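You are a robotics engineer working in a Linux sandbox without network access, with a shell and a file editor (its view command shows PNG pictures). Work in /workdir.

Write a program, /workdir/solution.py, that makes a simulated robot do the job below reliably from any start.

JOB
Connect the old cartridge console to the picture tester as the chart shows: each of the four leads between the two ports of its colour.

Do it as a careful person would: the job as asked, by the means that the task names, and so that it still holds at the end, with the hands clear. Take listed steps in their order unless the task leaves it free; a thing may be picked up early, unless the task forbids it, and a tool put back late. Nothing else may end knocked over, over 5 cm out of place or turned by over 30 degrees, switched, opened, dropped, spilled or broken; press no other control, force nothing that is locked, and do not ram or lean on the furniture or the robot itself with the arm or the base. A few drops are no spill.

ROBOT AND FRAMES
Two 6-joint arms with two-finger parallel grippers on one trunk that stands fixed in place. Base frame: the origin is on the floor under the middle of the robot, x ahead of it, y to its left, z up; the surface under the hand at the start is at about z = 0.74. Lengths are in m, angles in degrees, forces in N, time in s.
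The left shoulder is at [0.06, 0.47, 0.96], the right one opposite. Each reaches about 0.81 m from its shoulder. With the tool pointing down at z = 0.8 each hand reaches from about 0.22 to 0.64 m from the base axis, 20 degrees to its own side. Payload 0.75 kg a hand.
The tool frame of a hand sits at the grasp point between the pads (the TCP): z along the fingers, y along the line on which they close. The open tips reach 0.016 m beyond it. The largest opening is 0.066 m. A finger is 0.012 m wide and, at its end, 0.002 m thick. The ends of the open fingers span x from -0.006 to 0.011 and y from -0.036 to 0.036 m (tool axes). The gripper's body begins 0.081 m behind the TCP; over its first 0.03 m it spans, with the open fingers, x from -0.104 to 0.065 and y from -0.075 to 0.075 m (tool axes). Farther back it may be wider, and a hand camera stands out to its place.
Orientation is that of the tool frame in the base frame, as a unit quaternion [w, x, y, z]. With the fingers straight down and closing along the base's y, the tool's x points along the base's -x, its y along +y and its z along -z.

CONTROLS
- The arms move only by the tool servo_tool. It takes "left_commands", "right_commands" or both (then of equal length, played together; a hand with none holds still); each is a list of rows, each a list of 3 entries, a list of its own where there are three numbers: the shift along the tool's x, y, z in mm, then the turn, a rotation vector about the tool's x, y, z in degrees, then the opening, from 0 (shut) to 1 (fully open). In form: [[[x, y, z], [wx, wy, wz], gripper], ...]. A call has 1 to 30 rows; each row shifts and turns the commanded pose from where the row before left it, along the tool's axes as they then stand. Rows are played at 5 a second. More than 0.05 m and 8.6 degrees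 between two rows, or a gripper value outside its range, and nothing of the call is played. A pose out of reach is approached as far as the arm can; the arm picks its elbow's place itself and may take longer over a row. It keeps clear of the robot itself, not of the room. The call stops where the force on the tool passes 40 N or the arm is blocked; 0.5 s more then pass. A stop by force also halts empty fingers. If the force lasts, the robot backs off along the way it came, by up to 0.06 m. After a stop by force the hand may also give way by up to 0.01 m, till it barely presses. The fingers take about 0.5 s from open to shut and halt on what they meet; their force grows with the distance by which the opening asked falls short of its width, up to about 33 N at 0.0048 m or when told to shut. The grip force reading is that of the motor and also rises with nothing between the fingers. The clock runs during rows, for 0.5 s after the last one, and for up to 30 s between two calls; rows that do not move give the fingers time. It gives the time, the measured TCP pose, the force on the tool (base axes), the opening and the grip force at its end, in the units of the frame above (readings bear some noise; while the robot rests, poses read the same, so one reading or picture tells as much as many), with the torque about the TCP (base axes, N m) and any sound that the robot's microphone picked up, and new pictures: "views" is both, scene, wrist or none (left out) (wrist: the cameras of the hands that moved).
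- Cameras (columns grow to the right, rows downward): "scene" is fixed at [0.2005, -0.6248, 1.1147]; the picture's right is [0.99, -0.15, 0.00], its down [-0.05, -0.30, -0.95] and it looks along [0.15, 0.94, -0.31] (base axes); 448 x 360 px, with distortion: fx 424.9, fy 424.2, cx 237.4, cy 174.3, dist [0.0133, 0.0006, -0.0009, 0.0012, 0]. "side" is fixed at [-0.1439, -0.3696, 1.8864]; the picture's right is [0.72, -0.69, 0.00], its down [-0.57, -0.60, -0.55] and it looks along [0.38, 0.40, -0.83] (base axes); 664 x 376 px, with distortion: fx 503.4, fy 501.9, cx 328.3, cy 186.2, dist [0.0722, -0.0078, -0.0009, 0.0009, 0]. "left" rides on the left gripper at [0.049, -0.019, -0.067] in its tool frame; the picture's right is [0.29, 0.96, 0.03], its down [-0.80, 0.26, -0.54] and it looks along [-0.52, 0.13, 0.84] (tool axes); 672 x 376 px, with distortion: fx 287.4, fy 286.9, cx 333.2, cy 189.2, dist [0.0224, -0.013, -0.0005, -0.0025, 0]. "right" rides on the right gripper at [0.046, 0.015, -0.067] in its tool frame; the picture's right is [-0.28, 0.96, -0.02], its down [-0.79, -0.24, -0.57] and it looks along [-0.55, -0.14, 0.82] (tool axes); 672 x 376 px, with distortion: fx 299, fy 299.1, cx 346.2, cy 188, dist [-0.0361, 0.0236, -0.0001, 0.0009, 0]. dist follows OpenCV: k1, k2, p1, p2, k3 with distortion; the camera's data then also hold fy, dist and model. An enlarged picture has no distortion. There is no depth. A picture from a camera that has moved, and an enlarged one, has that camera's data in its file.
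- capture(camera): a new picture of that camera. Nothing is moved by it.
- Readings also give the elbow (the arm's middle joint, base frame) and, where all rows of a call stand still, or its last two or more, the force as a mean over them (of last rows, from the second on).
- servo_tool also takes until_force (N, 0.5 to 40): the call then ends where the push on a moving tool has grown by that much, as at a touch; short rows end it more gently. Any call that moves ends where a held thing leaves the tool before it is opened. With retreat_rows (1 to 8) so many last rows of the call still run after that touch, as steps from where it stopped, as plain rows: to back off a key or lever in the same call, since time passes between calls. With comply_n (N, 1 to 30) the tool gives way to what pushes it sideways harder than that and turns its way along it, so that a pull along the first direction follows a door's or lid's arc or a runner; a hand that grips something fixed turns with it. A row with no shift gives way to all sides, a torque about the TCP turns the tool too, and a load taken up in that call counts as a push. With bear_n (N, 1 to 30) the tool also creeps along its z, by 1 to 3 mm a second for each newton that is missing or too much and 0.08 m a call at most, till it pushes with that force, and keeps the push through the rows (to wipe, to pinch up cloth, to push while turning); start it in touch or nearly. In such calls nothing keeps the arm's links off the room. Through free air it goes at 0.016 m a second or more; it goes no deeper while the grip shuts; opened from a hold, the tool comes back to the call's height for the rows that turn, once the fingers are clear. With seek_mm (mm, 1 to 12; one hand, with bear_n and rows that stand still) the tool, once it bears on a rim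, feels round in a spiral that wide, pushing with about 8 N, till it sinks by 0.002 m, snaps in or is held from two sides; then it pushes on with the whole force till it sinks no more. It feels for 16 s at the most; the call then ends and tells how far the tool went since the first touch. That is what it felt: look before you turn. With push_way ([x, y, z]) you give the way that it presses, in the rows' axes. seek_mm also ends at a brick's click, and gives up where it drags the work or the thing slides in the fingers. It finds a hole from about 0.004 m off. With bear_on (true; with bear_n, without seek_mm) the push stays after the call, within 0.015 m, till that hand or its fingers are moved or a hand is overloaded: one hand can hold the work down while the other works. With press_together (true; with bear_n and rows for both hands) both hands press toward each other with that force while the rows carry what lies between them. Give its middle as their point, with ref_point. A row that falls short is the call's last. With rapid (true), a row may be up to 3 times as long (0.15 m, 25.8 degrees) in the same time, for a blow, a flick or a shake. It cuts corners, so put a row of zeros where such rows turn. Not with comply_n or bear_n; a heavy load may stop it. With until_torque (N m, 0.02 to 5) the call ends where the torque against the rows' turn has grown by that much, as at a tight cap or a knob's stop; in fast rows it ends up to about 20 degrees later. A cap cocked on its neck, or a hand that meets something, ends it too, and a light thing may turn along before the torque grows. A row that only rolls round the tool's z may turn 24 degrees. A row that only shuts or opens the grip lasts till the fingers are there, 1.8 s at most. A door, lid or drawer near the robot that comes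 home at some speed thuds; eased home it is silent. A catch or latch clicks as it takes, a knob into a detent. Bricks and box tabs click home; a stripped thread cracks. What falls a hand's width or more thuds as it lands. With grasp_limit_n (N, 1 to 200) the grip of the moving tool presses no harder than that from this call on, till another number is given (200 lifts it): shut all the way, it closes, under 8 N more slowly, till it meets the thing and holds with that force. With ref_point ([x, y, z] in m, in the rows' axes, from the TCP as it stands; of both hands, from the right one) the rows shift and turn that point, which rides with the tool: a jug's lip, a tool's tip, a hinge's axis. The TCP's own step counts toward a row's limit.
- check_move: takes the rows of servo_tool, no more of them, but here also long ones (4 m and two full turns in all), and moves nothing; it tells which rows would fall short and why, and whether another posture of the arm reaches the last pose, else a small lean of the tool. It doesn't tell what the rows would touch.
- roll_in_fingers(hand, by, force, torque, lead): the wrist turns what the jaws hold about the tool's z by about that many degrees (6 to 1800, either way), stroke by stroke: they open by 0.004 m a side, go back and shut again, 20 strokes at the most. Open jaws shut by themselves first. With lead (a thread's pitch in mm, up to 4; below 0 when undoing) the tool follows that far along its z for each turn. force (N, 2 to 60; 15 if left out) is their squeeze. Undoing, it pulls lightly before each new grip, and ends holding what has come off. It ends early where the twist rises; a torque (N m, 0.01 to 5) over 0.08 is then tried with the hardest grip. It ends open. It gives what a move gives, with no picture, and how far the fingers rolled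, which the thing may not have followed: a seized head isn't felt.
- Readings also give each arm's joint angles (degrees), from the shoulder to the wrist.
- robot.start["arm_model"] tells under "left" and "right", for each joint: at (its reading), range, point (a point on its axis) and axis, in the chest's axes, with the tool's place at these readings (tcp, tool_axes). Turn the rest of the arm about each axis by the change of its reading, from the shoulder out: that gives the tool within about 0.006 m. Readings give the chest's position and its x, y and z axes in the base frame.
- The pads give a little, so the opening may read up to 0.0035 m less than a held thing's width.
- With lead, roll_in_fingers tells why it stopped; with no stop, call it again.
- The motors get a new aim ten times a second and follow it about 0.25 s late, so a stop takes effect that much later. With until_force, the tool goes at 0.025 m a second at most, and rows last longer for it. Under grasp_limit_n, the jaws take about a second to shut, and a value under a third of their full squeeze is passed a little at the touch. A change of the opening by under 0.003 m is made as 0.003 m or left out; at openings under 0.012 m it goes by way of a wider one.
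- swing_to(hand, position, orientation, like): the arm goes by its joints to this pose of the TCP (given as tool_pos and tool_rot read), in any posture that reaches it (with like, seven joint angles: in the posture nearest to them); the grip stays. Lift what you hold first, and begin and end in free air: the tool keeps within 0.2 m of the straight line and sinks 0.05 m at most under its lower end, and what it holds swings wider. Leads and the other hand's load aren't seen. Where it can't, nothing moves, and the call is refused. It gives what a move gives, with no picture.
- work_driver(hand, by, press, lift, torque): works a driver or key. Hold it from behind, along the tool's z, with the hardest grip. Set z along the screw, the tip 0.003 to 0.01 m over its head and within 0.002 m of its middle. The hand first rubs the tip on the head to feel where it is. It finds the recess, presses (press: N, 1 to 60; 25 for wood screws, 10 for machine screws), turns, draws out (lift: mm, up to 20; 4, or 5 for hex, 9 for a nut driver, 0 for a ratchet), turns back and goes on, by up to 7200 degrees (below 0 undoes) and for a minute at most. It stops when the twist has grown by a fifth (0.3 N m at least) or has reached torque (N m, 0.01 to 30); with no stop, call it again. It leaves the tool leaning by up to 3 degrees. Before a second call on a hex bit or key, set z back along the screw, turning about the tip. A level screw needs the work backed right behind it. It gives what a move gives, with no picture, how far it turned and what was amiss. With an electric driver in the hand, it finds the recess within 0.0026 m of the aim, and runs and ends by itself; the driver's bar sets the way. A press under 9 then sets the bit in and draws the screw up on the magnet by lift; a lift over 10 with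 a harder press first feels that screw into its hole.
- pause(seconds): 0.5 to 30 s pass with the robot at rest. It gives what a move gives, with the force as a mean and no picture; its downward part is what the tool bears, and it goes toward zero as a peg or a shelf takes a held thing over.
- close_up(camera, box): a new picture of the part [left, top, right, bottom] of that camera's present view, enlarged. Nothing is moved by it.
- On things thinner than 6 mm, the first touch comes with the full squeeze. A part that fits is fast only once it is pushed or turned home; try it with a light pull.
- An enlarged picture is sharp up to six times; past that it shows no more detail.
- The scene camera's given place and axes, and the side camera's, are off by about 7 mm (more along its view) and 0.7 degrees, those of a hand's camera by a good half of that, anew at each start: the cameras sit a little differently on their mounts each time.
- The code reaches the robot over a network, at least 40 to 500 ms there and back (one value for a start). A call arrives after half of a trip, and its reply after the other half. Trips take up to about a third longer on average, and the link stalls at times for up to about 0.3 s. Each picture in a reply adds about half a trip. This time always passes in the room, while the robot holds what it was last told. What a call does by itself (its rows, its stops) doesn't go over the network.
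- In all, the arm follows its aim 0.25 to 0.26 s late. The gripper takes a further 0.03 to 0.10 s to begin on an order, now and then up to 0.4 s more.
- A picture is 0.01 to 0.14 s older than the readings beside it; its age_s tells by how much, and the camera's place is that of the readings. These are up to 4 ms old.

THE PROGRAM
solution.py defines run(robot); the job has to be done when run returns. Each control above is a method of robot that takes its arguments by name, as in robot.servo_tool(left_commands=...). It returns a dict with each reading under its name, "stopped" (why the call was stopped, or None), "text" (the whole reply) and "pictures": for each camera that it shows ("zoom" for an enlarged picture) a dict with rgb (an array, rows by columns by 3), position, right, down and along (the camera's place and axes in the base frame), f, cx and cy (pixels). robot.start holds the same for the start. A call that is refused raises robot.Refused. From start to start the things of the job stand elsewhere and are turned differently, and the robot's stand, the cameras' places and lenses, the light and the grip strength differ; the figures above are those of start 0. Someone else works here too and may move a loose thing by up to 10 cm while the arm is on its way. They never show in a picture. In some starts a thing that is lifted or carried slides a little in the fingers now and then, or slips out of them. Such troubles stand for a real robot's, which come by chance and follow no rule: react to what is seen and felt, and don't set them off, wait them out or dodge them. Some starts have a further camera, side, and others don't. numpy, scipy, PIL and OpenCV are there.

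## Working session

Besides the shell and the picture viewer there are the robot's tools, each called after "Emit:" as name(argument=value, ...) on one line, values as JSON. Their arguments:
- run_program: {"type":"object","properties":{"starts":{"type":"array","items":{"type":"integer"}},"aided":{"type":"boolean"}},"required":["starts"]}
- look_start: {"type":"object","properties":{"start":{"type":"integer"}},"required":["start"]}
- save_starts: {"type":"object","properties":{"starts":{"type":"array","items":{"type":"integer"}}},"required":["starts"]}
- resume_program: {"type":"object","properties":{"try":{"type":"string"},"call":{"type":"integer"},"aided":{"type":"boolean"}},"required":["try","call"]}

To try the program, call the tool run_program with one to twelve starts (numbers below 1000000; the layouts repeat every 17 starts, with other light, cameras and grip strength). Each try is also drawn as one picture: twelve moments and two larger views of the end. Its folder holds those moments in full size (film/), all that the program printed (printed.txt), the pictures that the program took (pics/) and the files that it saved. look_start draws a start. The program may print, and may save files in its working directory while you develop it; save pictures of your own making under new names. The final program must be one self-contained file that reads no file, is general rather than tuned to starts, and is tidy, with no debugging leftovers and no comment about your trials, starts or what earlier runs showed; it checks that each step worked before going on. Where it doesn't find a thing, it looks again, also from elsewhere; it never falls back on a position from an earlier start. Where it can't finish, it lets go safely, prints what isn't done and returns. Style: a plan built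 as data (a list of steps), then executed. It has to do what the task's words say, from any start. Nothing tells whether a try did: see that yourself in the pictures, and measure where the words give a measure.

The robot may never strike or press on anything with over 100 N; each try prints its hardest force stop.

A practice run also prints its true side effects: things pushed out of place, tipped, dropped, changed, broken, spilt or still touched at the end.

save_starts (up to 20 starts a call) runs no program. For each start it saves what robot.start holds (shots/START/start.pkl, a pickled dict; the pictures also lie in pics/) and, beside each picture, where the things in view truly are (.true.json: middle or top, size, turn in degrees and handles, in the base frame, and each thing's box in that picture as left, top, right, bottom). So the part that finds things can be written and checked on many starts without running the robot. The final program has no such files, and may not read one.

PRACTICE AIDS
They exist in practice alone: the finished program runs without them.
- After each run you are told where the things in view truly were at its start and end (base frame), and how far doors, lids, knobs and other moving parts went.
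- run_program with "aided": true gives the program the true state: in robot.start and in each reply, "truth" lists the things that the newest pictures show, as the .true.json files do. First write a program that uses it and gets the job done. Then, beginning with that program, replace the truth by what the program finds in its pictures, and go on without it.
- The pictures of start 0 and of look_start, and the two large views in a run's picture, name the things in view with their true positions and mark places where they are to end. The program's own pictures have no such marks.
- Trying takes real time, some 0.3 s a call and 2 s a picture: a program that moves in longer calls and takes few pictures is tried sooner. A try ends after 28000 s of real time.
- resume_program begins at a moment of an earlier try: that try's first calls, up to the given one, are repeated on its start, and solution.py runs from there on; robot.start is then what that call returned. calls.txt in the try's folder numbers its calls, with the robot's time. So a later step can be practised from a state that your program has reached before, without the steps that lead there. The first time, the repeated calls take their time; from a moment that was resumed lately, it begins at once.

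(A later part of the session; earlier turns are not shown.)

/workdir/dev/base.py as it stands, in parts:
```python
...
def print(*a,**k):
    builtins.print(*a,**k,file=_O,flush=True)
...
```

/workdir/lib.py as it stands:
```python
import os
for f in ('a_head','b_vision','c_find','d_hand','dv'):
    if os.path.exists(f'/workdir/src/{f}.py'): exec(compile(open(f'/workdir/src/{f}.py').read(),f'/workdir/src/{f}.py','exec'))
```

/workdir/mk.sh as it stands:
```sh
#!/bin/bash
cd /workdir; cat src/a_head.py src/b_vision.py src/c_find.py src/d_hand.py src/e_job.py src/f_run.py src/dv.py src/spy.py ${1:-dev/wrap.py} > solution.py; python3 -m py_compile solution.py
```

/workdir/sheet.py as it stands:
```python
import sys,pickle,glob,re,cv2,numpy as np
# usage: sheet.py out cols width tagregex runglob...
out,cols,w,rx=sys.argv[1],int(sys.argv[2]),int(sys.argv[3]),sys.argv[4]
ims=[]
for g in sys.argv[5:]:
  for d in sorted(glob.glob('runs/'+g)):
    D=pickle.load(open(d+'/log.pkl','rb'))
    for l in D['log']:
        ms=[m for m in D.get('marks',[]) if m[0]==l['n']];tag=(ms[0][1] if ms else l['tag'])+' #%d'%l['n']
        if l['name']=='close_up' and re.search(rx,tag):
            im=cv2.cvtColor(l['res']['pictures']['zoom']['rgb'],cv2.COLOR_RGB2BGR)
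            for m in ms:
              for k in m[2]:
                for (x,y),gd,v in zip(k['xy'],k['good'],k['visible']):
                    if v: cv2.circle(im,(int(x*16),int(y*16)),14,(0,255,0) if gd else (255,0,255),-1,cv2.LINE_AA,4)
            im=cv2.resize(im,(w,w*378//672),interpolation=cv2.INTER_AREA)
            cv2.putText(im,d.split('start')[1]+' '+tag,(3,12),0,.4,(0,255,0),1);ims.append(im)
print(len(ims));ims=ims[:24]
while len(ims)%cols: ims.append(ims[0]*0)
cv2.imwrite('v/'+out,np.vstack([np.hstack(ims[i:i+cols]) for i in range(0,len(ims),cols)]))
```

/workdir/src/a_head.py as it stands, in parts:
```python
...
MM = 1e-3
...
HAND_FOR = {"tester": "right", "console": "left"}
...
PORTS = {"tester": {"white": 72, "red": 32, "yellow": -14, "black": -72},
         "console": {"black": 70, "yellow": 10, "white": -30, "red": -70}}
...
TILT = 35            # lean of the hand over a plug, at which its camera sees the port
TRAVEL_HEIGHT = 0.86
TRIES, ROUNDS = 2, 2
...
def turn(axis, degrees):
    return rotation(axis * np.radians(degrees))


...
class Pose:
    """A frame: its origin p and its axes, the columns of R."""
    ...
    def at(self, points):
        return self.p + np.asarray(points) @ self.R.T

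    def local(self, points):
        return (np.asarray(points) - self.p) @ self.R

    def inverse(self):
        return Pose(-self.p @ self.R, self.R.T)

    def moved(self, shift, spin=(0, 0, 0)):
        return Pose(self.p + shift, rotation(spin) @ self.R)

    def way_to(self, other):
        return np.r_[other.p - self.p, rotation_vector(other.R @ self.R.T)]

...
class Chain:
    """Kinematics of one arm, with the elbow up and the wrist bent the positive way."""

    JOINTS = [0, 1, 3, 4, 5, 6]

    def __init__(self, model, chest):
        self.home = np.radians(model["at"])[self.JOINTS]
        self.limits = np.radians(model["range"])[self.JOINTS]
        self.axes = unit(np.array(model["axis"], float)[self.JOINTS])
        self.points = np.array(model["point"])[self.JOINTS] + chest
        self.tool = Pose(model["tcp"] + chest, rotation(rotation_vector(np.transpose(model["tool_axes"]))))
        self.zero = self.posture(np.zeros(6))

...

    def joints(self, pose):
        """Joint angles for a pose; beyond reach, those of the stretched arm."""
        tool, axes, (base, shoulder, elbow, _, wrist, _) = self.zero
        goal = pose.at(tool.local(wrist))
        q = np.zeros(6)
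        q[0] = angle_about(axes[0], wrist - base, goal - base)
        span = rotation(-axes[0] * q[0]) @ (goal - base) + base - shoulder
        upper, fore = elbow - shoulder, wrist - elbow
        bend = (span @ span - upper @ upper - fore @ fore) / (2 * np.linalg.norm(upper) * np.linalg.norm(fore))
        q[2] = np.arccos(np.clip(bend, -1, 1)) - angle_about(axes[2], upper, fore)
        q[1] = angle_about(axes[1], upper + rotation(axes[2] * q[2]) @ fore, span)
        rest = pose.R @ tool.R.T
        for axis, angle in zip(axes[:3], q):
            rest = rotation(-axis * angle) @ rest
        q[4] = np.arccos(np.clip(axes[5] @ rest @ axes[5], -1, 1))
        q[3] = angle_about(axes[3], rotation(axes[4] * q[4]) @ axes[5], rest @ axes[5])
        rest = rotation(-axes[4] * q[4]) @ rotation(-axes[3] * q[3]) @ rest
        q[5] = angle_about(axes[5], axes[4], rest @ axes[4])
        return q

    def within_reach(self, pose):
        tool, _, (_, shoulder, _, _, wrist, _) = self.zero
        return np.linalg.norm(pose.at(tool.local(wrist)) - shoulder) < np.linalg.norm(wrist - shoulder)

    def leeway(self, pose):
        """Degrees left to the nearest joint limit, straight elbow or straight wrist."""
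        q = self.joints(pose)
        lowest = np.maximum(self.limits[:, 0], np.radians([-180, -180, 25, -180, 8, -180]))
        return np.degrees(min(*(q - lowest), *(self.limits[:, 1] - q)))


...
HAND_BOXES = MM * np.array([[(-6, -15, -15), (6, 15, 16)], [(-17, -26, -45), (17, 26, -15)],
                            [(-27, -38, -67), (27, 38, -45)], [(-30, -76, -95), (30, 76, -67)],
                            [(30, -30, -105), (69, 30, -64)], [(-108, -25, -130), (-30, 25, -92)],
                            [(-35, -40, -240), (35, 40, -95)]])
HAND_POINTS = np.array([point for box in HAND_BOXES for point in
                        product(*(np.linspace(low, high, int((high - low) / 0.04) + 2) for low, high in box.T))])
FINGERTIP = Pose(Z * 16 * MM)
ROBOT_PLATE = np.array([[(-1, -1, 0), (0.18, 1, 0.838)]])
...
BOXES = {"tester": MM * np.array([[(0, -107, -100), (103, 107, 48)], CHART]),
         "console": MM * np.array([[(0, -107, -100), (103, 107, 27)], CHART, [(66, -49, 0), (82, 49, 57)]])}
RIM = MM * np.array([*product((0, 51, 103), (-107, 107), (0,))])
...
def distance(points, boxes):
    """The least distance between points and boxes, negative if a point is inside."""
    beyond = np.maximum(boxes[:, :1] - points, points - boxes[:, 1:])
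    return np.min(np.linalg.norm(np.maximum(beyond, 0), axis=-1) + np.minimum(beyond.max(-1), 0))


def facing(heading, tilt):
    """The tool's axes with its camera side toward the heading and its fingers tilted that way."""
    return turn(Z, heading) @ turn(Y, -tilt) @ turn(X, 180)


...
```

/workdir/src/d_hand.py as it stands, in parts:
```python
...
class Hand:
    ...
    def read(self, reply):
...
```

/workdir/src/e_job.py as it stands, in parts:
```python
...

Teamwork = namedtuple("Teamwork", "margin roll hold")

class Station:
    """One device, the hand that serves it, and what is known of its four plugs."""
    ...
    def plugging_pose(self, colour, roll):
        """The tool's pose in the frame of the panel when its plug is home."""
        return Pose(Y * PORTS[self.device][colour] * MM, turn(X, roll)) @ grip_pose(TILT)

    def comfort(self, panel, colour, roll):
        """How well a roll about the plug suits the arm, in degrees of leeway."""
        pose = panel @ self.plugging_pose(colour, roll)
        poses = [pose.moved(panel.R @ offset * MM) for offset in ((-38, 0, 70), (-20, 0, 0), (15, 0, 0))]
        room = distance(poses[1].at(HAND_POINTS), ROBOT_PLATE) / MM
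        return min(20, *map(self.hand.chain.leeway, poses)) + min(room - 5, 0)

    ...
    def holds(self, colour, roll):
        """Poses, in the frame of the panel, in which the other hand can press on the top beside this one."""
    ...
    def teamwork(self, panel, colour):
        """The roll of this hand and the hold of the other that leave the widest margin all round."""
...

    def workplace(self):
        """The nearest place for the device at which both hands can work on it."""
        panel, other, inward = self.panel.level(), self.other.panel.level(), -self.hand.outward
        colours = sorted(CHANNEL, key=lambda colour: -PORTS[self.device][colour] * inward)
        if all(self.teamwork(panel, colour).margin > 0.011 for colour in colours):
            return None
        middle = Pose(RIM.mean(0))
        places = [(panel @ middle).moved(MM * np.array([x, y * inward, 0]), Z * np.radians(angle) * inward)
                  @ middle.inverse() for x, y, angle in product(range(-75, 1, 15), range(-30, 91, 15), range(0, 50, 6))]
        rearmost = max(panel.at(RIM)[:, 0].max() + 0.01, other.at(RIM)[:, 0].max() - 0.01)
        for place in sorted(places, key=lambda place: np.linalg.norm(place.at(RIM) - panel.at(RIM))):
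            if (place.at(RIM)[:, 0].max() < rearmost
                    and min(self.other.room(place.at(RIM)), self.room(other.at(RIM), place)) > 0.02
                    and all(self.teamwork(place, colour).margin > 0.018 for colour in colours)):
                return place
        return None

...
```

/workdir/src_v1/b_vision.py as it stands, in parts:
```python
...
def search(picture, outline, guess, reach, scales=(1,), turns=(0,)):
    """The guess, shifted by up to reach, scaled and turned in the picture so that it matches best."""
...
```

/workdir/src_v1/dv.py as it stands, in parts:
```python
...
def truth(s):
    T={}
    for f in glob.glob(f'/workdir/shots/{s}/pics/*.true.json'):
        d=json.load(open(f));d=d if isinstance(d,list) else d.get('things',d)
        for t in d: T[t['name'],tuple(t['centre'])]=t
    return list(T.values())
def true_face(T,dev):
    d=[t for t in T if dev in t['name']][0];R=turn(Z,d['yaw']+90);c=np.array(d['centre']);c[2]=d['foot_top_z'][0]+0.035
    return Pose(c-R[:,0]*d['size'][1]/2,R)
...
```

```bash
cd /workdir && rm -rf src_v2 && cp -r src src_v2 && cat > t14.py <<'E'
exec(open('lib.py').read());exec(open('src/e_job.py').read())
import types,time
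for s in map(int,sys.argv[1:]):
    r=types.SimpleNamespace(start=pickle.load(open(f'shots/{s}/start.pkl','rb')));T=truth(s)
    S=[Station(r,d) for d in HAND_FOR];S[0].other,S[1].other=S[1],S[0]
    for x in S: x.panel=true_face(T,x.device)
    c=S[1];M=Pose(RIM.mean(0));res=[]
    ch=[t for t in T if 'chart' in t['name']][0]
    for x,y,k in product(range(-75,1,15),range(-15,91,15),(0,.2,.35)):
        if x==0 and k: continue
        place=(c.panel@M).moved(MM*np.array([x,-y,0]),Z*np.radians(k*x))@M.inverse()
        room=min(c.other.room(place.at(RIM)),c.room(S[0].panel.at(RIM),place))
        if room<.012: continue
        m=min(c.teamwork(place,col).margin for col in('red','black'))
        res.append((np.hypot(x,y),x,y,round(k*x),round(m*1000),round(room*1000)))
    res.sort();o=[];best=-1
    for d,x,y,a,m,room in res:
        if m>best+1: best=m;o.append(f'({x},{-y},{a})m{m}r{room}')
        if m>18: break
    print(s,'chart',np.round(c.panel.local(ch['centre'])*1000)[:2],np.round(np.array(ch['size'])*1000),*o,flush=True)
E
(OMP_NUM_THREADS=1 python3 t14.py 0 1 2 3 4 5 6 7 8 > /tmp/a.txt &  OMP_NUM_THREADS=1 python3 t14.py 9 10 11 12 13 14 15 16 > /tmp/b.txt; wait); cat /tmp/a.txt /tmp/b.txt
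```

```text
0 chart [ 218. -238.] [445. 204. 281.] (-30,-75,-6)m1r34
9 chart [ 242. -158.] [432. 198. 273.] (0,0,0)m14r64 (-15,15,0)m16r77
10 chart [ 224. -170.] [403. 185. 255.] (-30,0,-10)m3r69 (-45,0,-16)m13r54 (-60,0,-21)m20r37
11 chart [253. -67.] [446. 204. 282.] (-15,0,-5)m8r32 (-30,0,-10)m14r35 (-45,0,-16)m20r25
12 chart [ 234. -153.] [453. 208. 286.] (-15,0,-5)m2r30 (-30,0,-10)m8r22 (-45,0,-9)m14r22
13 chart [276. -35.] [424. 195. 268.] (0,0,0)m14r29 (-15,0,-3)m17r17 (-15,15,-5)m24r25
14 chart [ 190. -257.] [411. 188. 260.] (-30,-15,-10)m1r43 (-30,-30,-10)m4r28 (-45,-30,-9)m8r29 (-60,0,-21)m12r35 (-60,15,-21)m15r50
15 chart [ 287. -115.] [403. 185. 255.] (0,0,0)m2r52 (-15,0,-5)m15r33 (-30,0,-10)m21r17
16 chart [ 235. -157.] [434. 199. 274.] (0,0,0)m12r94 (-15,0,-5)m20r98Traceback (most recent call last):
  File "/workdir/t14.py", line 8, in <module>
    ch=[t for t in T if 'chart' in t['name']][0]
       ~~~~~~~~~~~~~~~~~~~~~~~~~~~~~~~~~~~~~~^^^
IndexError: list index out of range
```

```bash
cd /workdir && sed -i "s/ch=\[t for t in T if 'chart' in t\['name'\]\]\[0\]/ch=([t for t in T if 'chart' in t['name']]+T)[0]/; s/range(-75,1,15),range(-15,91,15),(0,.2,.35)/range(-75,31,15),range(-15,106,15),(0,.2,.35,.7,1.4)/; s/if x==0 and k: continue/k=-k*max(abs(x),15)/; s/k\*x/k/g" t14.py && (OMP_NUM_THREADS=1 python3 t14.py 0 1 2 3  > /tmp/a.txt &  OMP_NUM_THREADS=1 python3 t14.py 4 5 6 7 8 > /tmp/b.txt; wait); cat /tmp/a.txt /tmp/b.txt
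```

```text
0 chart [ 218. -238.] [445. 204. 281.] (-30,-30,-21)m3r52 (-45,-30,-31)m5r24 (-30,-45,-21)m9r38
4 chart [ 238. -129.] [452. 207. 286.] (0,0,-21)m7r31 (-15,0,-21)m16r24 (-15,-15,-21)m20r19
5 chart [ 255. -122.] [391. 179. 247.] (0,0,-10)m14r13 (-30,-15,0)m16r13 (30,15,-21)m23r18Traceback (most recent call last):
  File "/workdir/t14.py", line 20, in <module>
    print(s,'chart',np.round(c.panel.local(ch['centre'])*1000)[:2],np.round(np.array(ch['size'])*1000),*o,flush=True)
                                                                                     ~~^^^^^^^^
KeyError: 'size'
Traceback (most recent call last):
  File "/workdir/t14.py", line 20, in <module>
    print(s,'chart',np.round(c.panel.local(ch['centre'])*1000)[:2],np.round(np.array(ch['size'])*1000),*o,flush=True)
                                                                                     ~~^^^^^^^^
KeyError: 'size'
```

```bash
cd /workdir && cat > t15.py <<'E'
exec(open('lib.py').read());exec(open('src/e_job.py').read())
import types,time
s=int(sys.argv[1])
r=types.SimpleNamespace(start=pickle.load(open(f'shots/{s}/start.pkl','rb')));T=truth(s)
S=[Station(r,d) for d in HAND_FOR];S[0].other,S[1].other=S[1],S[0]
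for x in S: x.panel=true_face(T,x.device)
c=S[1];M=Pose(RIM.mean(0))
print(np.degrees(c.hand.chain.limits).T)
for x,y,a in eval(sys.argv[2]):
    place=(c.panel@M).moved(MM*np.array([x,y,0]),Z*np.radians(a))@M.inverse()
    print((x,y,a),'room',round(1000*min(c.other.room(place.at(RIM)),c.room(S[0].panel.at(RIM),place))))
    for col in('red','black'):
        o=[]
        for roll in(15,0,-15,-25,-35):
            cf=c.comfort(place,col,roll);best=(-99,)
            for gap,h in c.holds(col,roll):
                p=place@h
                if gap*1000>best[0] and S[0].hand.chain.within_reach(p):
                    pts=p.at(HAND_POINTS[HAND_POINTS[:,2]<-.05]);v=(gap*1000,c.room(pts,place)*1000,S[0].room(pts)*1000,S[0].hand.chain.leeway(p)*3)
                    best=max(best,(min(v),*map(round,v),round(np.degrees(np.arccos(-h.R[2,2])))))
            o.append(f'r{roll} c{cf:.0f} {best[1:]}')
        print('  ',col,*o,np.round(np.degrees(c.hand.chain.joints(place@c.plugging_pose(col,-25)))))
E
OMP_NUM_THREADS=1 python3 t15.py 0 "[(-30,-75,-6),(-60,-45,-18),(-45,-60,-15)]"; OMP_NUM_THREADS=1 python3 t15.py 6 "[(-60,-45,-18),(-75,-30,-22)]"
```

```text
[[-175. -104.    2. -175. -105. -175.]
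 [ 175.   70.  178.  175.  126.  175.]]
(-30, -75, -6) room 34
   red r15 c14 (-17, 42, -18, 5, 55) r0 c13 (-11, 52, -13, 1, 55) r-15 c5 (0, 44, 1, 0, 45) r-25 c3 (2, 44, 1, 0, 45) r-35 c0 (3, 47, 2, 8, 45) [  51.   24.  132. -137.   22.   16.]
   black r15 c10 (26, 44, 15, 22, 55) r0 c4 (32, 44, 20, 22, 55) r-15 c-7 (54, 44, 20, 22, 55) r-25 c-16 (69, 44, 20, 22, 55) r-35 c-3 (83, 44, 20, 22, 55) [ 27.  18. 152. 177.  32.  40.]
(-60, -45, -18) room 38
   red r15 c-11 (-3, 43, -3, 3, 55) r0 c-13 (9, 47, 5, 3, 62) r-15 c-20 (14, 52, 12, 17, 55) r-25 c-30 (27, 52, 12, 17, 55) r-35 c-36 (18, 37, 24, 19, 62) [  46.   19.  147. -173.   28.   37.]
   black r15 c-1 (50, 41, 33, 20, 62) r0 c-7 (73, 41, 33, 20, 62) r-15 c-15 (91, 41, 33, 20, 62) r-25 c-3 (104, 41, 33, 20, 62) r-35 c-1 (118, 41, 33, 20, 62) [  8.  17. 155. 141.  36.  46.]
(-45, -60, -15) room 32
   red r15 c-1 (-9, 49, -8, 19, 62) r0 c5 (-2, 56, -7, 3, 45) r-15 c-11 (7, 36, 2, 6, 45) r-25 c-19 (7, 49, 5, 11, 45) r-35 c-28 (15, 55, 12, 14, 45) [  47.   21.  141. -165.   25.   32.]
   black r15 c2 (44, 43, 26, 21, 55) r0 c-3 (66, 43, 26, 21, 55) r-15 c-14 (86, 43, 26, 21, 55) r-25 c-0 (99, 43, 26, 21, 55) r-35 c8 (113, 43, 26, 21, 55) [ 14.  17. 153. 151.  34.  46.]
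[[-175. -104.    2. -175. -105. -175.]
 [ 175.   70.  178.  175.  126.  175.]]
(-60, -45, -18) room 4
   red r15 c5 (12, 15, 18, 11, 62) r0 c7 (17, 39, 24, 23, 62) r-15 c-7 (32, 39, 24, 23, 62) r-25 c-15 (27, 52, 25, 25, 55) r-35 c-2 (28, 43, 33, 27, 62) [ 43.  20. 141. 178.  23.  40.]
   black r15 c18 (67, 43, 33, 27, 62) r0 c3 (86, 43, 33, 27, 62) r-15 c2 (110, 43, 33, 27, 62) r-25 c15 (119, 43, 33, 27, 62) r-35 c20 (120, 43, 33, 27, 62) [ 10.  17. 148. 132.  31.  55.]
(-75, -30, -22) room 1
   red r15 c-3 (19, 24, 17, 16, 62) r0 c-9 (17, 27, 43, 23, 55) r-15 c-19 (33, 37, 24, 23, 55) r-25 c-19 (47, 37, 24, 23, 55) r-35 c-3 (26, 44, 56, 24, 55) [ 40.  18. 146. 167.  27.  44.]
   black r15 c11 (72, 44, 52, 24, 55) r0 c-5 (87, 44, 52, 24, 55) r-15 c9 (110, 44, 52, 24, 55) r-25 c20 (124, 44, 52, 24, 55) r-35 c20 (137, 44, 52, 24, 55) [  3.  17. 149. 121.  33.  57.]
```

```bash
cd /workdir && python3 - <<'E'
import re
def sub(f,a,b,n=1):
    s=open(f).read();assert s.count(a)>=1,(f,a);open(f,'w').write(s.replace(a,b) if n==0 else s.replace(a,b,n))
f='src/a_head.py'
sub(f,'with the elbow up and the wrist bent the positive way."""','with the elbow up. bend, 1 or -1, is the way in which the wrist is bent."""')
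sub(f,'def joints(self, pose):','def joints(self, pose, bend):')
sub(f,'q[4] = np.arccos(','q[4] = bend * np.arccos(')
sub(f,'''    def leeway(self, pose):
        """Degrees left to the nearest joint limit, straight elbow or straight wrist."""
        q = self.joints(pose)
        lowest = np.maximum(self.limits[:, 0], np.radians([-180, -180, 25, -180, 8, -180]))
        return np.degrees(min(*(q - lowest), *(self.limits[:, 1] - q)))
''','''    def leeway(self, pose, bend=1):
        """Degrees left to the nearest joint limit, straight elbow or straight wrist."""
        q = np.degrees(self.joints(pose, bend))
        return min(*(q - self.limits[:, 0]), *(self.limits[:, 1] - q), q[2] - 25, abs(q[4]) - 8)
''')
sub(f,'np.radians(model["range"])','np.array(model["range"])')
f='src/e_job.py'
s=open(f).read()
a=s.index('    def comfort(');b=s.index('    def workplace(')
s=s[:a]+'''    def comfort(self, panel, colour, roll, bend):
        """How well a roll about the plug suits the arm, as a margin in metres."""
        pose = panel @ self.plugging_pose(colour, roll)
        poses = [pose.moved(panel.R @ turn(X, roll) @ offset * MM) for offset in (ABOVE_PORT, (-20, 0, 0), (10, 0, 0))]
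        leeway = min(self.hand.chain.leeway(pose, bend) for pose in poses)
        return min(leeway * 2 * MM, distance(poses[1].at(HAND_POINTS), ROBOT_PLATE) + 0.005)

    @cache
    def holds(self, colour, roll):
        """Poses, in the frame of the panel, in which the other hand can press on the top beside this one."""
        inward, busy, holds = -self.hand.outward, self.plugging_pose(colour, roll), []
        for (depth, aside), tilt, heading, spin in product(HOLDING_SPOTS, (25, 35, 45, 55, 62), range(30, 121, 10),
                                                           (75, 90, 120, -60, -90, -105)):
            spot = [depth * MM, aside * MM * inward, BOXES[self.device][0, 1, 2]]
            pose = Pose(spot, facing(-inward * heading, tilt) @ turn(Z, -inward * spin)) @ FINGERTIP.inverse()
            gap = min(distance(a.local(b.at(HAND_POINTS)), HAND_BOXES) for a, b in ((busy, pose), (pose, busy)))
            lever = abs(spot[1] - PORTS[self.device][colour] * MM)
            holds.append((min(gap - 0.012, 0.032 - 0.1 * lever), pose))
        return sorted(holds, key=lambda hold: -hold[0])

    def teamwork(self, panel, colour):
        """The posture of this hand and the hold of the other that leave the widest margin all round."""
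        chain = self.other.hand.chain
        alone = [Teamwork(self.comfort(panel, colour, roll, bend), roll, bend, None)
                 for roll in np.multiply((0, 15, -15, 25, 35), -self.hand.outward) for bend in (1, -1)]
        best = max(alone, key=lambda option: min(option.margin, 0.03))._replace(margin=0)
        for comfort, roll, bend, _ in alone:
            for gap, hold in self.holds(colour, roll):
                if min(gap, comfort) <= best.margin:
                    break
                pose = panel @ hold
                if chain.within_reach(pose):
                    points = pose.at(HAND_POINTS[HAND_POINTS[:, 2] < -0.05])
                    margin = min(gap, comfort, self.room(points, panel), self.other.room(points))
                    if margin > best.margin and (leeway := chain.leeway(pose) * 3 * MM) > best.margin:
                        best = Teamwork(min(margin, leeway), roll, bend, hold)
        return best

'''+s[b:]
s=s.replace('"margin roll hold"','"margin roll bend hold"')
open(f,'w').write(s)
sub('src/a_head.py','TRAVEL_HEIGHT =','''ABOVE_PORT = (-30, 0, 70)
HOLDING_SPOTS = [(35, 72), (50, 72), (65, 80), (25, 85), (35, 45), (35, 15)]     # mm behind the panel and inward
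TRAVEL_HEIGHT =''')
E
cat > t14.py <<'E'
exec(open('lib.py').read());exec(open('src/e_job.py').read())
import types,time
for s in map(int,sys.argv[1:]):
    r=types.SimpleNamespace(start=pickle.load(open(f'shots/{s}/start.pkl','rb')));T=truth(s)
    S=[Station(r,d) for d in HAND_FOR];S[0].other,S[1].other=S[1],S[0]
    for x in S: x.panel=true_face(T,x.device)
    c=S[1];M=Pose(RIM.mean(0));res=[];o=[];best=-1;t=time.time()
    for x,y,k in sorted(product(range(-75,1,15),range(-30,91,15),(0,.15,.3)),key=lambda v:np.hypot(*v[:2])):
        if x==0 and k: continue
        place=(c.panel@M).moved(MM*np.array([x,-y,0]),Z*np.radians(k*x))@M.inverse()
        room=round(1000*min(c.other.room(place.at(RIM)),c.room(S[0].panel.at(RIM),place)))
        if room<18 and (x or y): continue
        m=round(1000*min(c.teamwork(place,col).margin for col in('red','black')))
        if m>best+1: best=m;o.append(f'({x},{-y},{k*x:.0f})m{m}r{room}');P=place
        if m>16: break
    print(s,'%.0fs'%(time.time()-t),*o,'|',*['%s%d/%d/%d'%(col[0],w.margin*1000,w.roll*1,w.bend)+(w.hold and '/%.0f'%(w.hold.at(FINGERTIP.p)[1]*1000) or '') for x,p in((c,P),(S[0],S[0].panel)) for col in PORTS[x.device] for w in [x.teamwork(p,col)]],flush=True)
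E
(OMP_NUM_THREADS=1 python3 t14.py 0 1 2 3 4 5 6 7 8 > /tmp/a.txt &  OMP_NUM_THREADS=1 python3 t14.py 9 10 11 12 13 14 15 16 > /tmp/b.txt; wait); cat /tmp/a.txt /tmp/b.txt
```

```text
0 16s (-30,-30,-9)m1r76 (-15,-90,0)m3r20 (-15,-90,-2)m5r20 | b9/15/1/-85 y11/-35/1/-85 w12/-35/1/-85 r4/-35/1/-85 w21/0/1/72 r23/-15/1/80 y23/-15/1/72 b0/-15/1
1 21s (-30,0,-4)m1r101 (-30,0,-9)m3r93 (-45,0,-7)m5r94 (-45,0,-14)m8r80 (-60,0,-18)m14r66 (-75,0,-22)m16r49 | b16/-35/1/-85 y21/-35/1/-85 w21/-35/1/-85 r19/-35/1/-85 w19/0/1/72 r25/-15/1/80 y25/-15/1/45 b0/-15/1
2 5s | b16/-35/1/-85 y21/-35/1/-85 w21/-35/1/-85 r19/-35/1/-85 w0/-15/1 r4/35/1/85 y5/35/1/85 b5/0/1/85
3 5s (0,0,0)m2r25 (-15,0,0)m5r25 (-15,15,0)m8r40 | b7/-35/1/-15 y4/15/1/-72 w8/15/1/-80 r7/0/1/-72 w7/35/1/72 r12/35/1/45 y17/35/1/45 b20/35/1/45
4 7s (-30,30,-9)m2r63 (-45,15,-14)m4r32 (-45,30,-14)m7r47 (-60,15,-18)m9r19 (-60,30,-18)m13r33 | b19/-35/1/-45 y21/-35/1/-72 w17/-35/1/-45 r12/-35/1/-72 w16/-15/1/72 r5/-15/1/72 y0/35/1 b0/35/1
5 5s (0,0,0)m3r37 (-15,0,0)m5r31 | b14/-35/1/-15 y4/-35/1/-15 w0/-35/1 r4/15/1/-80 w5/-15/1/72 r4/-15/1/80 y0/35/1/15 b11/35/1/15
6 25s (-15,-15,0)m2r82 (-30,-15,-4)m9r71 (-15,-30,-4)m11r57 (-30,-30,0)m13r65 (-30,-30,-9)m16r47 | b16/15/1/-85 y16/-35/1/-85 w16/-35/1/-85 r16/-35/1/-85 w16/15/1/72 r28/0/1/72 y24/-15/1/45 b15/-15/1/15
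7 7s (-30,-15,-4)m1r43 (-45,15,-14)m3r53 (-45,30,-14)m6r68 (-60,15,-18)m8r40 (-60,30,-18)m11r54 | b20/-35/1/-45 y22/-35/1/-45 w17/-35/1/-45 r11/-35/1/-72 w14/-15/1/80 r11/-15/1/72 y0/35/1 b5/35/1/15
8 12s (0,0,0)m1r42 (-15,0,0)m4r36 (-15,0,-4)m6r27 (-15,15,-2)m8r47 (-30,0,-4)m10r23 (-30,15,-4)m13r38 (-45,15,-7)m16r28 | b16/-35/1/-85 y20/-35/1/-85 w20/-35/1/-85 r17/-35/1/-85 w16/15/1/85 r19/0/1/85 y24/0/1/45 b21/-15/1/15
9 6s (0,0,0)m2r64 (-15,0,0)m5r63 (-15,-45,0)m7r18 | b7/-35/1/-15 y0/15/1 w12/15/1/-80 r10/0/1/-80 w6/-15/1/80 r0/35/1 y0/0/1 b0/-15/1
10 18s (-30,0,-4)m4r72 (-30,0,-9)m9r72 (-45,0,-14)m15r58 (-60,0,-18)m18r44 | b17/-25/1/-72 y22/-35/1/-85 w25/-35/1/-85 r18/-35/1/-85 w18/15/1/80 r28/0/1/72 y23/-15/1/45 b9/-15/1/15
11 7s (-30,15,-9)m2r51 (-30,30,-9)m5r66 (-45,15,-14)m7r40 (-45,30,-14)m10r52 (-60,15,-18)m13r22 (-60,30,-18)m16r36 | b20/-35/1/-45 y21/-35/1/-72 w19/-35/1/-45 r15/-35/1/-72 w0/-15/1 r0/35/1 y0/35/1 b0/35/1
12 7s (-15,15,-2)m2r43 (-30,0,-9)m5r26 (-30,15,-9)m8r39 (-30,30,-9)m11r54 | b17/15/1/-72 y22/-35/1/-85 w18/-35/1/-85 r10/-35/1/-85 w18/0/1/72 r23/-15/1/80 y23/-15/1/72 b0/-15/1
13 4s (-15,15,0)m1r37 (-15,15,-4)m3r27 (-30,15,-4)m5r20 (-30,30,-4)m8r33 (-30,30,-9)m10r20 | b15/-35/1/-15 y15/-35/1/-15 w13/-35/1/-45 r10/-35/1/-72 w1/-15/1/85 r7/-15/1/85 y1/15/1/15 b4/0/1/15
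14 17s (-30,0,-9)m2r59 (-45,0,-7)m4r58 (-45,0,-14)m7r55 (-45,15,-14)m9r70 (-60,0,-18)m13r41 (-60,15,-18)m15r56 | b17/-25/1/-72 y23/-35/1/-72 w21/-35/1/-80 r14/-35/1/-85 w22/0/1/72 r26/-15/1/72 y20/-15/1/45 b0/35/1
15 7s (0,0,0)m5r52 (-15,0,0)m9r44 (-15,0,-4)m11r35 (-15,15,-2)m13r53 (-30,0,-9)m16r21 | b17/-35/1/-72 y23/-35/1/-72 w20/-35/1/-72 r16/-35/1/-72 w17/0/1/72 r19/-15/1/72 y8/-15/1/45 b0/35/1
16 7s (-15,15,0)m2r110 (-30,15,-9)m4r107 (-15,-60,-4)m7r38 (-15,-75,-4)m11r23 | b12/-35/1/-15 y0/15/1/-72 w17/15/1/-80 r11/0/1/-72 w10/-15/1/72 r0/-15/1/72 y3/35/1/15 b13/35/1/15
```

```bash
cd /workdir && cat > t16.py <<'E'
exec(open('lib.py').read());exec(open('src/e_job.py').read())
import types,time
s=9
r=types.SimpleNamespace(start=pickle.load(open(f'shots/{s}/start.pkl','rb')));T=truth(s)
S=[Station(r,d) for d in HAND_FOR];S[0].other,S[1].other=S[1],S[0]
for x in S: x.panel=true_face(T,x.device)
c=S[0];ch=c.hand.chain
for roll in(-15,0,15,35):
  for bend in(1,-1):
    p=c.panel@c.plugging_pose('red',roll);q=ch.joints(p,bend)
    print(roll,bend,np.round(np.degrees(q)),np.abs(ch.pose(q).way_to(p)).max().round(4),c.comfort(c.panel,'red',roll,bend),distance(p.moved(-X*.02).at(HAND_POINTS),ROBOT_PLATE))
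E
python3 t16.py
```

```text
-15 1 [ 64.  40.  97. -49.   4. -77.] 0.7787 -0.012211950628054186 -0.002289162650150528
-15 -1 [ 64.  40.  97. -49.   4. -77.] 0.7787 -0.012211950628054186 -0.002289162650150528
0 1 [ 62.  34. 109. 122.  -5. 119.] 0.4899 -0.007645848041778743 -0.0036054578630667355
0 -1 [ 62.  34. 109. 122.  -5. 119.] 0.4899 -0.007645848041778743 -0.0036054578630667355
15 1 [ 59.  30. 118.  95.  -7. 148.] 0.2188 -0.002310041072983742 -0.004773265080068506
15 -1 [ 59.  30. 118.  95.  -7. 148.] 0.2188 -0.002310041072983742 -0.004773265080068506
35 1 [  55.   30.  129.   33.  -13. -145.] 0.2375 -0.0008878493089851435 -0.005963955347150246
35 -1 [  55.   30.  129.   33.  -13. -145.] 0.2375 -0.0008878493089851435 -0.005963955347150246
```

```bash
cd /workdir && sed -i 's/        bend = (span @ span/        cosine = (span @ span/; s/np.clip(bend, -1, 1)/np.clip(cosine, -1, 1)/' src/a_head.py && sed -i 's/ROBOT_PLATE) + 0.005)/ROBOT_PLATE) + 0.02)/' src/e_job.py && python3 t16.py && (OMP_NUM_THREADS=1 python3 t14.py 0 1 2 3 4 5 6 7 8 > /tmp/a.txt &  OMP_NUM_THREADS=1 python3 t14.py 9 10 11 12 13 14 15 16 > /tmp/b.txt; wait); cat /tmp/a.txt /tmp/b.txt
```

```text
-15 1 [ 64.  40.  97. -49.  54. -82.] 0.0002 0.017786943388014575 -0.002289162650150528
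-15 -1 [ 64.  40.  97. 131. -54.  98.] 0.0002 0.017786943388014575 -0.002289162650150528
0 1 [ 62.  34. 109. -58.  38. -66.] 0.0002 0.016470648175098367 -0.0036054578630667355
0 -1 [ 62.  34. 109. 122. -38. 114.] 0.0002 0.016470648175098367 -0.0036054578630667355
15 1 [ 59.  30. 118. -85.  25. -33.] 0.0002 0.015302840958096597 -0.004773265080068506
15 -1 [ 59.  30. 118.  95. -25. 147.] 0.0001 0.015302840958096597 -0.004773265080068506
35 1 [  55.   30.  129. -147.   29.   36.] 0.0002 0.014112150691014857 -0.005963955347150246
35 -1 [  55.   30.  129.   33.  -29. -144.] 0.0001 0.014112150691014857 -0.005963955347150246
0 30s (-30,-15,-9)m4r91 (-30,-45,-9)m9r61 | b16/0/1/-85 y16/-35/1/-85 w15/-35/-1/-85 r8/-35/-1/-85 w28/15/1/80 r29/15/1/45 y27/15/1/15 b23/0/1/15
1 24s (-15,0,-2)m2r103 (-30,0,-4)m7r101 (-30,-15,-9)m9r78 (-45,0,-7)m14r94 (-45,0,-14)m16r80 (-60,-15,-18)m18r52 | b17/15/1/-72 y22/15/1/-85 w26/-35/1/-85 r21/-35/1/-85 w23/15/1/80 r28/0/1/72 y26/0/1/45 b23/0/1/15
2 6s (0,0,0)m16r26 (-30,30,0)m18r45 | b23/15/1/-15 y26/0/1/-45 w22/0/1/-80 r17/-15/1/-80 w0/0/1 r5/25/1/85 y5/25/1/85 b5/0/1/85
3 5s (0,0,0)m14r25 (-15,0,0)m16r25 | b23/0/1/-15 y22/-15/1/-85 w22/-15/1/-72 r16/-35/1/-72 w22/35/-1/72 r27/35/-1/45 y26/0/1/45 b20/0/1/45
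4 13s (0,0,0)m3r37 (-15,0,0)m5r40 (-15,0,-2)m8r38 (-15,0,-4)m10r37 (-45,0,-7)m13r37 (-45,0,-14)m20r19 | b20/15/1/-45 y26/-35/1/-45 w26/-35/1/-80 r20/-35/-1/-80 w22/0/1/72 r28/0/1/72 y26/0/1/45 b23/35/1/15
5 6s (0,0,0)m12r37 (-15,0,0)m15r31 (-15,15,0)m17r45 | b23/-35/-1/-15 y25/-35/-1/-45 w21/-35/-1/-72 r16/-35/1/-80 w19/15/1/85 r22/0/1/85 y25/0/1/45 b23/35/-1/15
6 22s (-15,-15,0)m2r82 (-30,-15,-4)m9r71 (-15,-30,-4)m12r57 (-30,-30,-4)m14r56 (-30,-30,-9)m16r47 (-30,-45,-9)m18r32 | b17/0/1/-72 y22/0/1/-85 w24/-35/-1/-85 r20/-35/-1/-85 w24/25/1/72 r29/15/1/45 y27/15/1/15 b23/0/1/15
7 14s (0,0,0)m3r60 (-15,0,0)m9r61 (-15,-15,-2)m11r44 (-30,0,-9)m15r55 (-30,-30,0)m18r32 | b23/-35/-1/-15 y23/-35/1/-72 w20/-35/1/-85 r18/-35/1/-85 w23/15/1/80 r28/0/1/72 y26/0/1/45 b23/0/1/15
8 9s (0,0,0)m9r42 (-15,0,0)m16r36 | b16/15/1/-85 y19/-35/1/-85 w19/-35/1/-85 r16/-35/1/-85 w24/35/1/85 r26/15/1/85 y26/25/1/15 b23/0/1/15
9 4s (0,0,0)m16r64 (-15,0,0)m19r63 | b23/0/1/-15 y27/-35/-1/-15 w22/-35/-1/-45 r18/-35/1/-80 w18/15/1/72 r17/-15/1/80 y13/-15/1/72 b8/-15/1/15
10 26s (-30,0,-4)m4r72 (-30,0,-9)m9r72 (-45,0,-14)m15r58 (-45,-30,-14)m17r29 | b17/15/1/-72 y23/-35/1/-72 w26/-35/1/-85 r16/-35/1/-85 w27/25/1/72 r30/25/1/45 y26/25/1/15 b23/0/1/15
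11 9s (0,0,0)m5r16 (-15,0,-2)m7r27 (-15,0,-4)m10r31 (-30,15,-9)m15r51 (-30,-15,-4)m17r24 | b20/15/1/-45 y23/-35/1/-72 w22/-35/-1/-85 r16/-35/-1/-85 w22/0/1/72 r27/-15/1/72 y29/35/1/15 b23/-15/1/15
12 9s (-15,0,0)m5r27 (-15,0,-4)m7r30 (-30,0,-4)m10r31 (-30,0,-9)m13r26 (-45,0,-7)m17r26 | b20/15/1/-45 y21/0/1/-85 w22/-35/-1/-85 r16/-35/1/-85 w22/25/1/72 r28/0/1/72 y26/0/1/45 b23/0/1/15
13 4s (0,0,0)m22r29 | b23/15/1/-15 y29/-35/1/-15 w27/-35/1/-72 r22/-35/1/-72 w22/35/1/85 r25/15/1/85 y22/-15/1/85 b19/0/1/15
14 26s (-30,0,-9)m3r59 (-30,-15,-4)m5r41 (-30,-15,-9)m8r44 (-45,0,-14)m10r55 (-60,0,-18)m17r41 | b20/15/1/-45 y23/-35/1/-72 w26/-35/-1/-85 r16/-35/-1/-85 w24/25/1/72 r28/0/1/72 y28/15/1/15 b23/0/1/15
15 5s (0,0,0)m10r52 (-15,0,0)m17r44 | b17/15/1/-72 y23/-35/1/-72 w26/-35/1/-85 r16/-35/-1/-85 w21/15/1/85 r28/15/1/72 y26/0/1/45 b23/0/1/15
16 5s (0,0,0)m12r94 (-15,0,0)m15r96 (-15,0,-4)m18r98 | b23/-35/-1/-15 y26/-35/-1/-45 w27/-35/1/-72 r18/-35/1/-72 w21/15/1/85 r28/0/1/72 y26/0/1/45 b23/35/-1/15
```

```bash
cd /workdir && python3 sheet.py a.png 2 600 '#(267|271|118|126|127|132)$' '028_start4'; grep -h -B8 ' down ' runs/023_start*/out.txt runs/028_start10/out.txt | grep -E 'sink|down' | awk '/sink/{printf "%s/%s ", $4,$7} /down/{print "|",$3,$4,$5}' | tr -d ']' | head -40
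```

```text
5
14.5/2 12.1/2 8.2/1 6.0/6 5.8/12 | err[0.5 0.5 5.8
14.1/1 11.5/1 8.1/2 6.3/7 6.1/17 | err[-0.3 -0.4 6.1
13.6/1 10.5/1 8.1/3 8.0/12 | err[0.7 0.1 8.0
13.4/2 9.9/2 7.2/2 4.7/5 4.5/13 | err[0.1 -0.6 4.5
```

View /workdir/v/a.png

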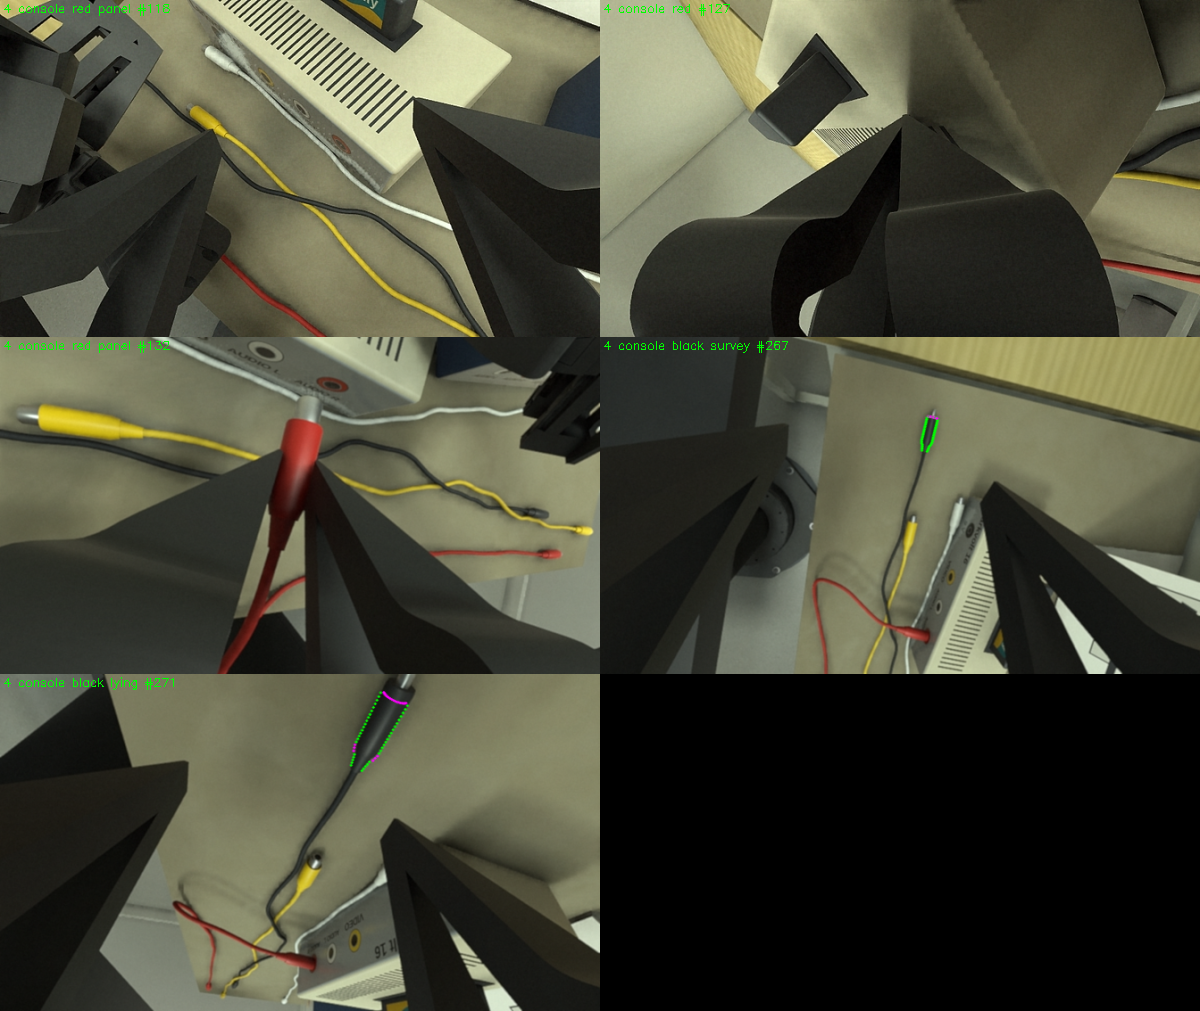

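```bash
cd /workdir && python3 - <<'E'
import glob,re
hit=[];miss=[]
for f in sorted(glob.glob('runs/0[12][0-9]_*/out.txt')):
    if int(f[5:8])<19: continue
    L=open(f).read().split('\n');tag=''
    for i,l in enumerate(L[:-3]):
        if l.startswith('=='): tag=l.split()[1][0]+l.split()[2][0]
        if ' feel ' in l and ' held ' in L[i+1] and ' port ' in L[i+2]:
            t=re.search(r'tip\[(.*?)\].*F\[(\S+)',L[i+2])
            if ' push' in L[i+3]:
                j=i+3;P=[]
                while j<len(L) and (' push' in L[j] or 'EVENT' in L[j]):
                    m=re.search(r'tip\[(\S+).*F\[(\S+)',L[j]);P+=[(float(m[1]),-float(m[2]))] if m else [];j+=1
                f3=next((p[1] for p in P if p[0]>3),None)
                hit.append(f'{tag}({t[1]}){f3 and int(f3)}')
            else: miss.append(f'{tag}({t[1]})')
print(len(hit),*hit[:60]);print(len(miss),*miss[:50])
E
```

```text
33 ty(1.0 -0.2 -0.0)14 tb(1.7 -0.0 -0.2)8 tw(1.7 0.8 -1.3)9 tb(0.9 0.9 -0.1)10 ty(1.2 -0.0 -0.1)11 cy(1.1 -0.2 -1.8)11 tr(1.8 0.4 -1.2)10 cr(1.6 -0.3 -1.0)6 cr(1.7 0.2 -0.5)9 cb(1.7 -0.3 -1.1)10 cy(1.4 -0.3 -0.1)15 cr(1.6 -0.6 -0.4)9 cy(1.4 0.1 -0.4)10 cy(1.4 -0.4 0.1)6 cb(1.5 -0.6 -0.9)4 tw(1.0 -0.4 -0.1)10 cw(1.1 0.4 0.4)13 cw(1.2 0.8 -0.1)12 tr(1.1 -0.6 -1.1)13 ty(1.1 -0.4 0.1)12 cy(1.5 -0.4 -0.1)12 cb(0.9 -0.8 2.5)11 cb(1.3 -0.0 -0.3)10 cw(1.3 -0.4 -0.9)12 cb(1.8 -0.3 -1.8)9 cy(2.4 -0.2 -0.6)8 ty(1.3 -0.1 -1.3)10 tr(1.3 0.6 -0.8)17 cr(1.5 0.3 -0.7)8 tb(2.8 -0.0 -0.9)7 tw(1.2 0.1 0.4)15 tw(1.1 0.5 1.0)14 cr(1.3 0.3 -0.1)10
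62 tw(0.4 0.6 1.6) tw(0.4 1.0 5.3) tw(-0.1 -2.9 -0.4) tw(0.5 2.3 1.0) tw(0.4 -0.5 6.0) tb(0.5 0.8 2.2) tb(0.5 -1.0 3.5) cy(0.7 -0.3 0.3) cy(0.5 -0.0 0.5) cr(0.4 0.5 0.6) cr(0.6 0.4 0.4) cr(-0.0 -0.8 1.7) cr(0.1 0.2 2.2) cy(0.2 -0.3 1.5) cy(0.3 -2.7 5.0) cy(0.4 -0.3 -3.2) cy(0.1 -0.9 2.3) cy(0.2 -2.1 5.0) cw(0.6 0.1 1.1) cw(0.0 -1.4 6.0) cw(0.1 -1.2 2.3) cw(0.0 -0.6 2.2) cw(0.1 -2.5 1.1) cw(0.2 -0.3 2.3) cw(0.1 -0.4 7.9) cw(0.1 -1.0 -3.2) cy(0.2 -0.8 1.3) cy(0.1 -1.4 6.2) cy(0.1 -1.4 1.2) cy(0.2 -0.6 2.1) cy(0.1 -0.0 2.2) cb(0.7 0.1 2.4) cw(0.0 1.0 2.4) cw(0.3 -0.5 1.4) cb(0.5 -0.8 0.6) cb(0.5 -1.8 1.7) ty(0.8 -0.9 -0.2) ty(-0.1 -0.0 1.3) tr(0.2 0.0 1.1) tr(-0.0 0.1 2.7) cr(0.5 -0.6 0.8) cr(0.0 -0.3 2.6) tw(0.3 0.2 -0.4) tw(0.5 0.7 1.2) tw(-0.2 0.9 2.9) tw(-0.3 0.0 -2.4) tw(-0.2 0.4 2.1) tw(-0.2 0.4 4.5) tw(-0.4 -0.1 -5.1) tw(-0.4 2.7 -0.1)
```

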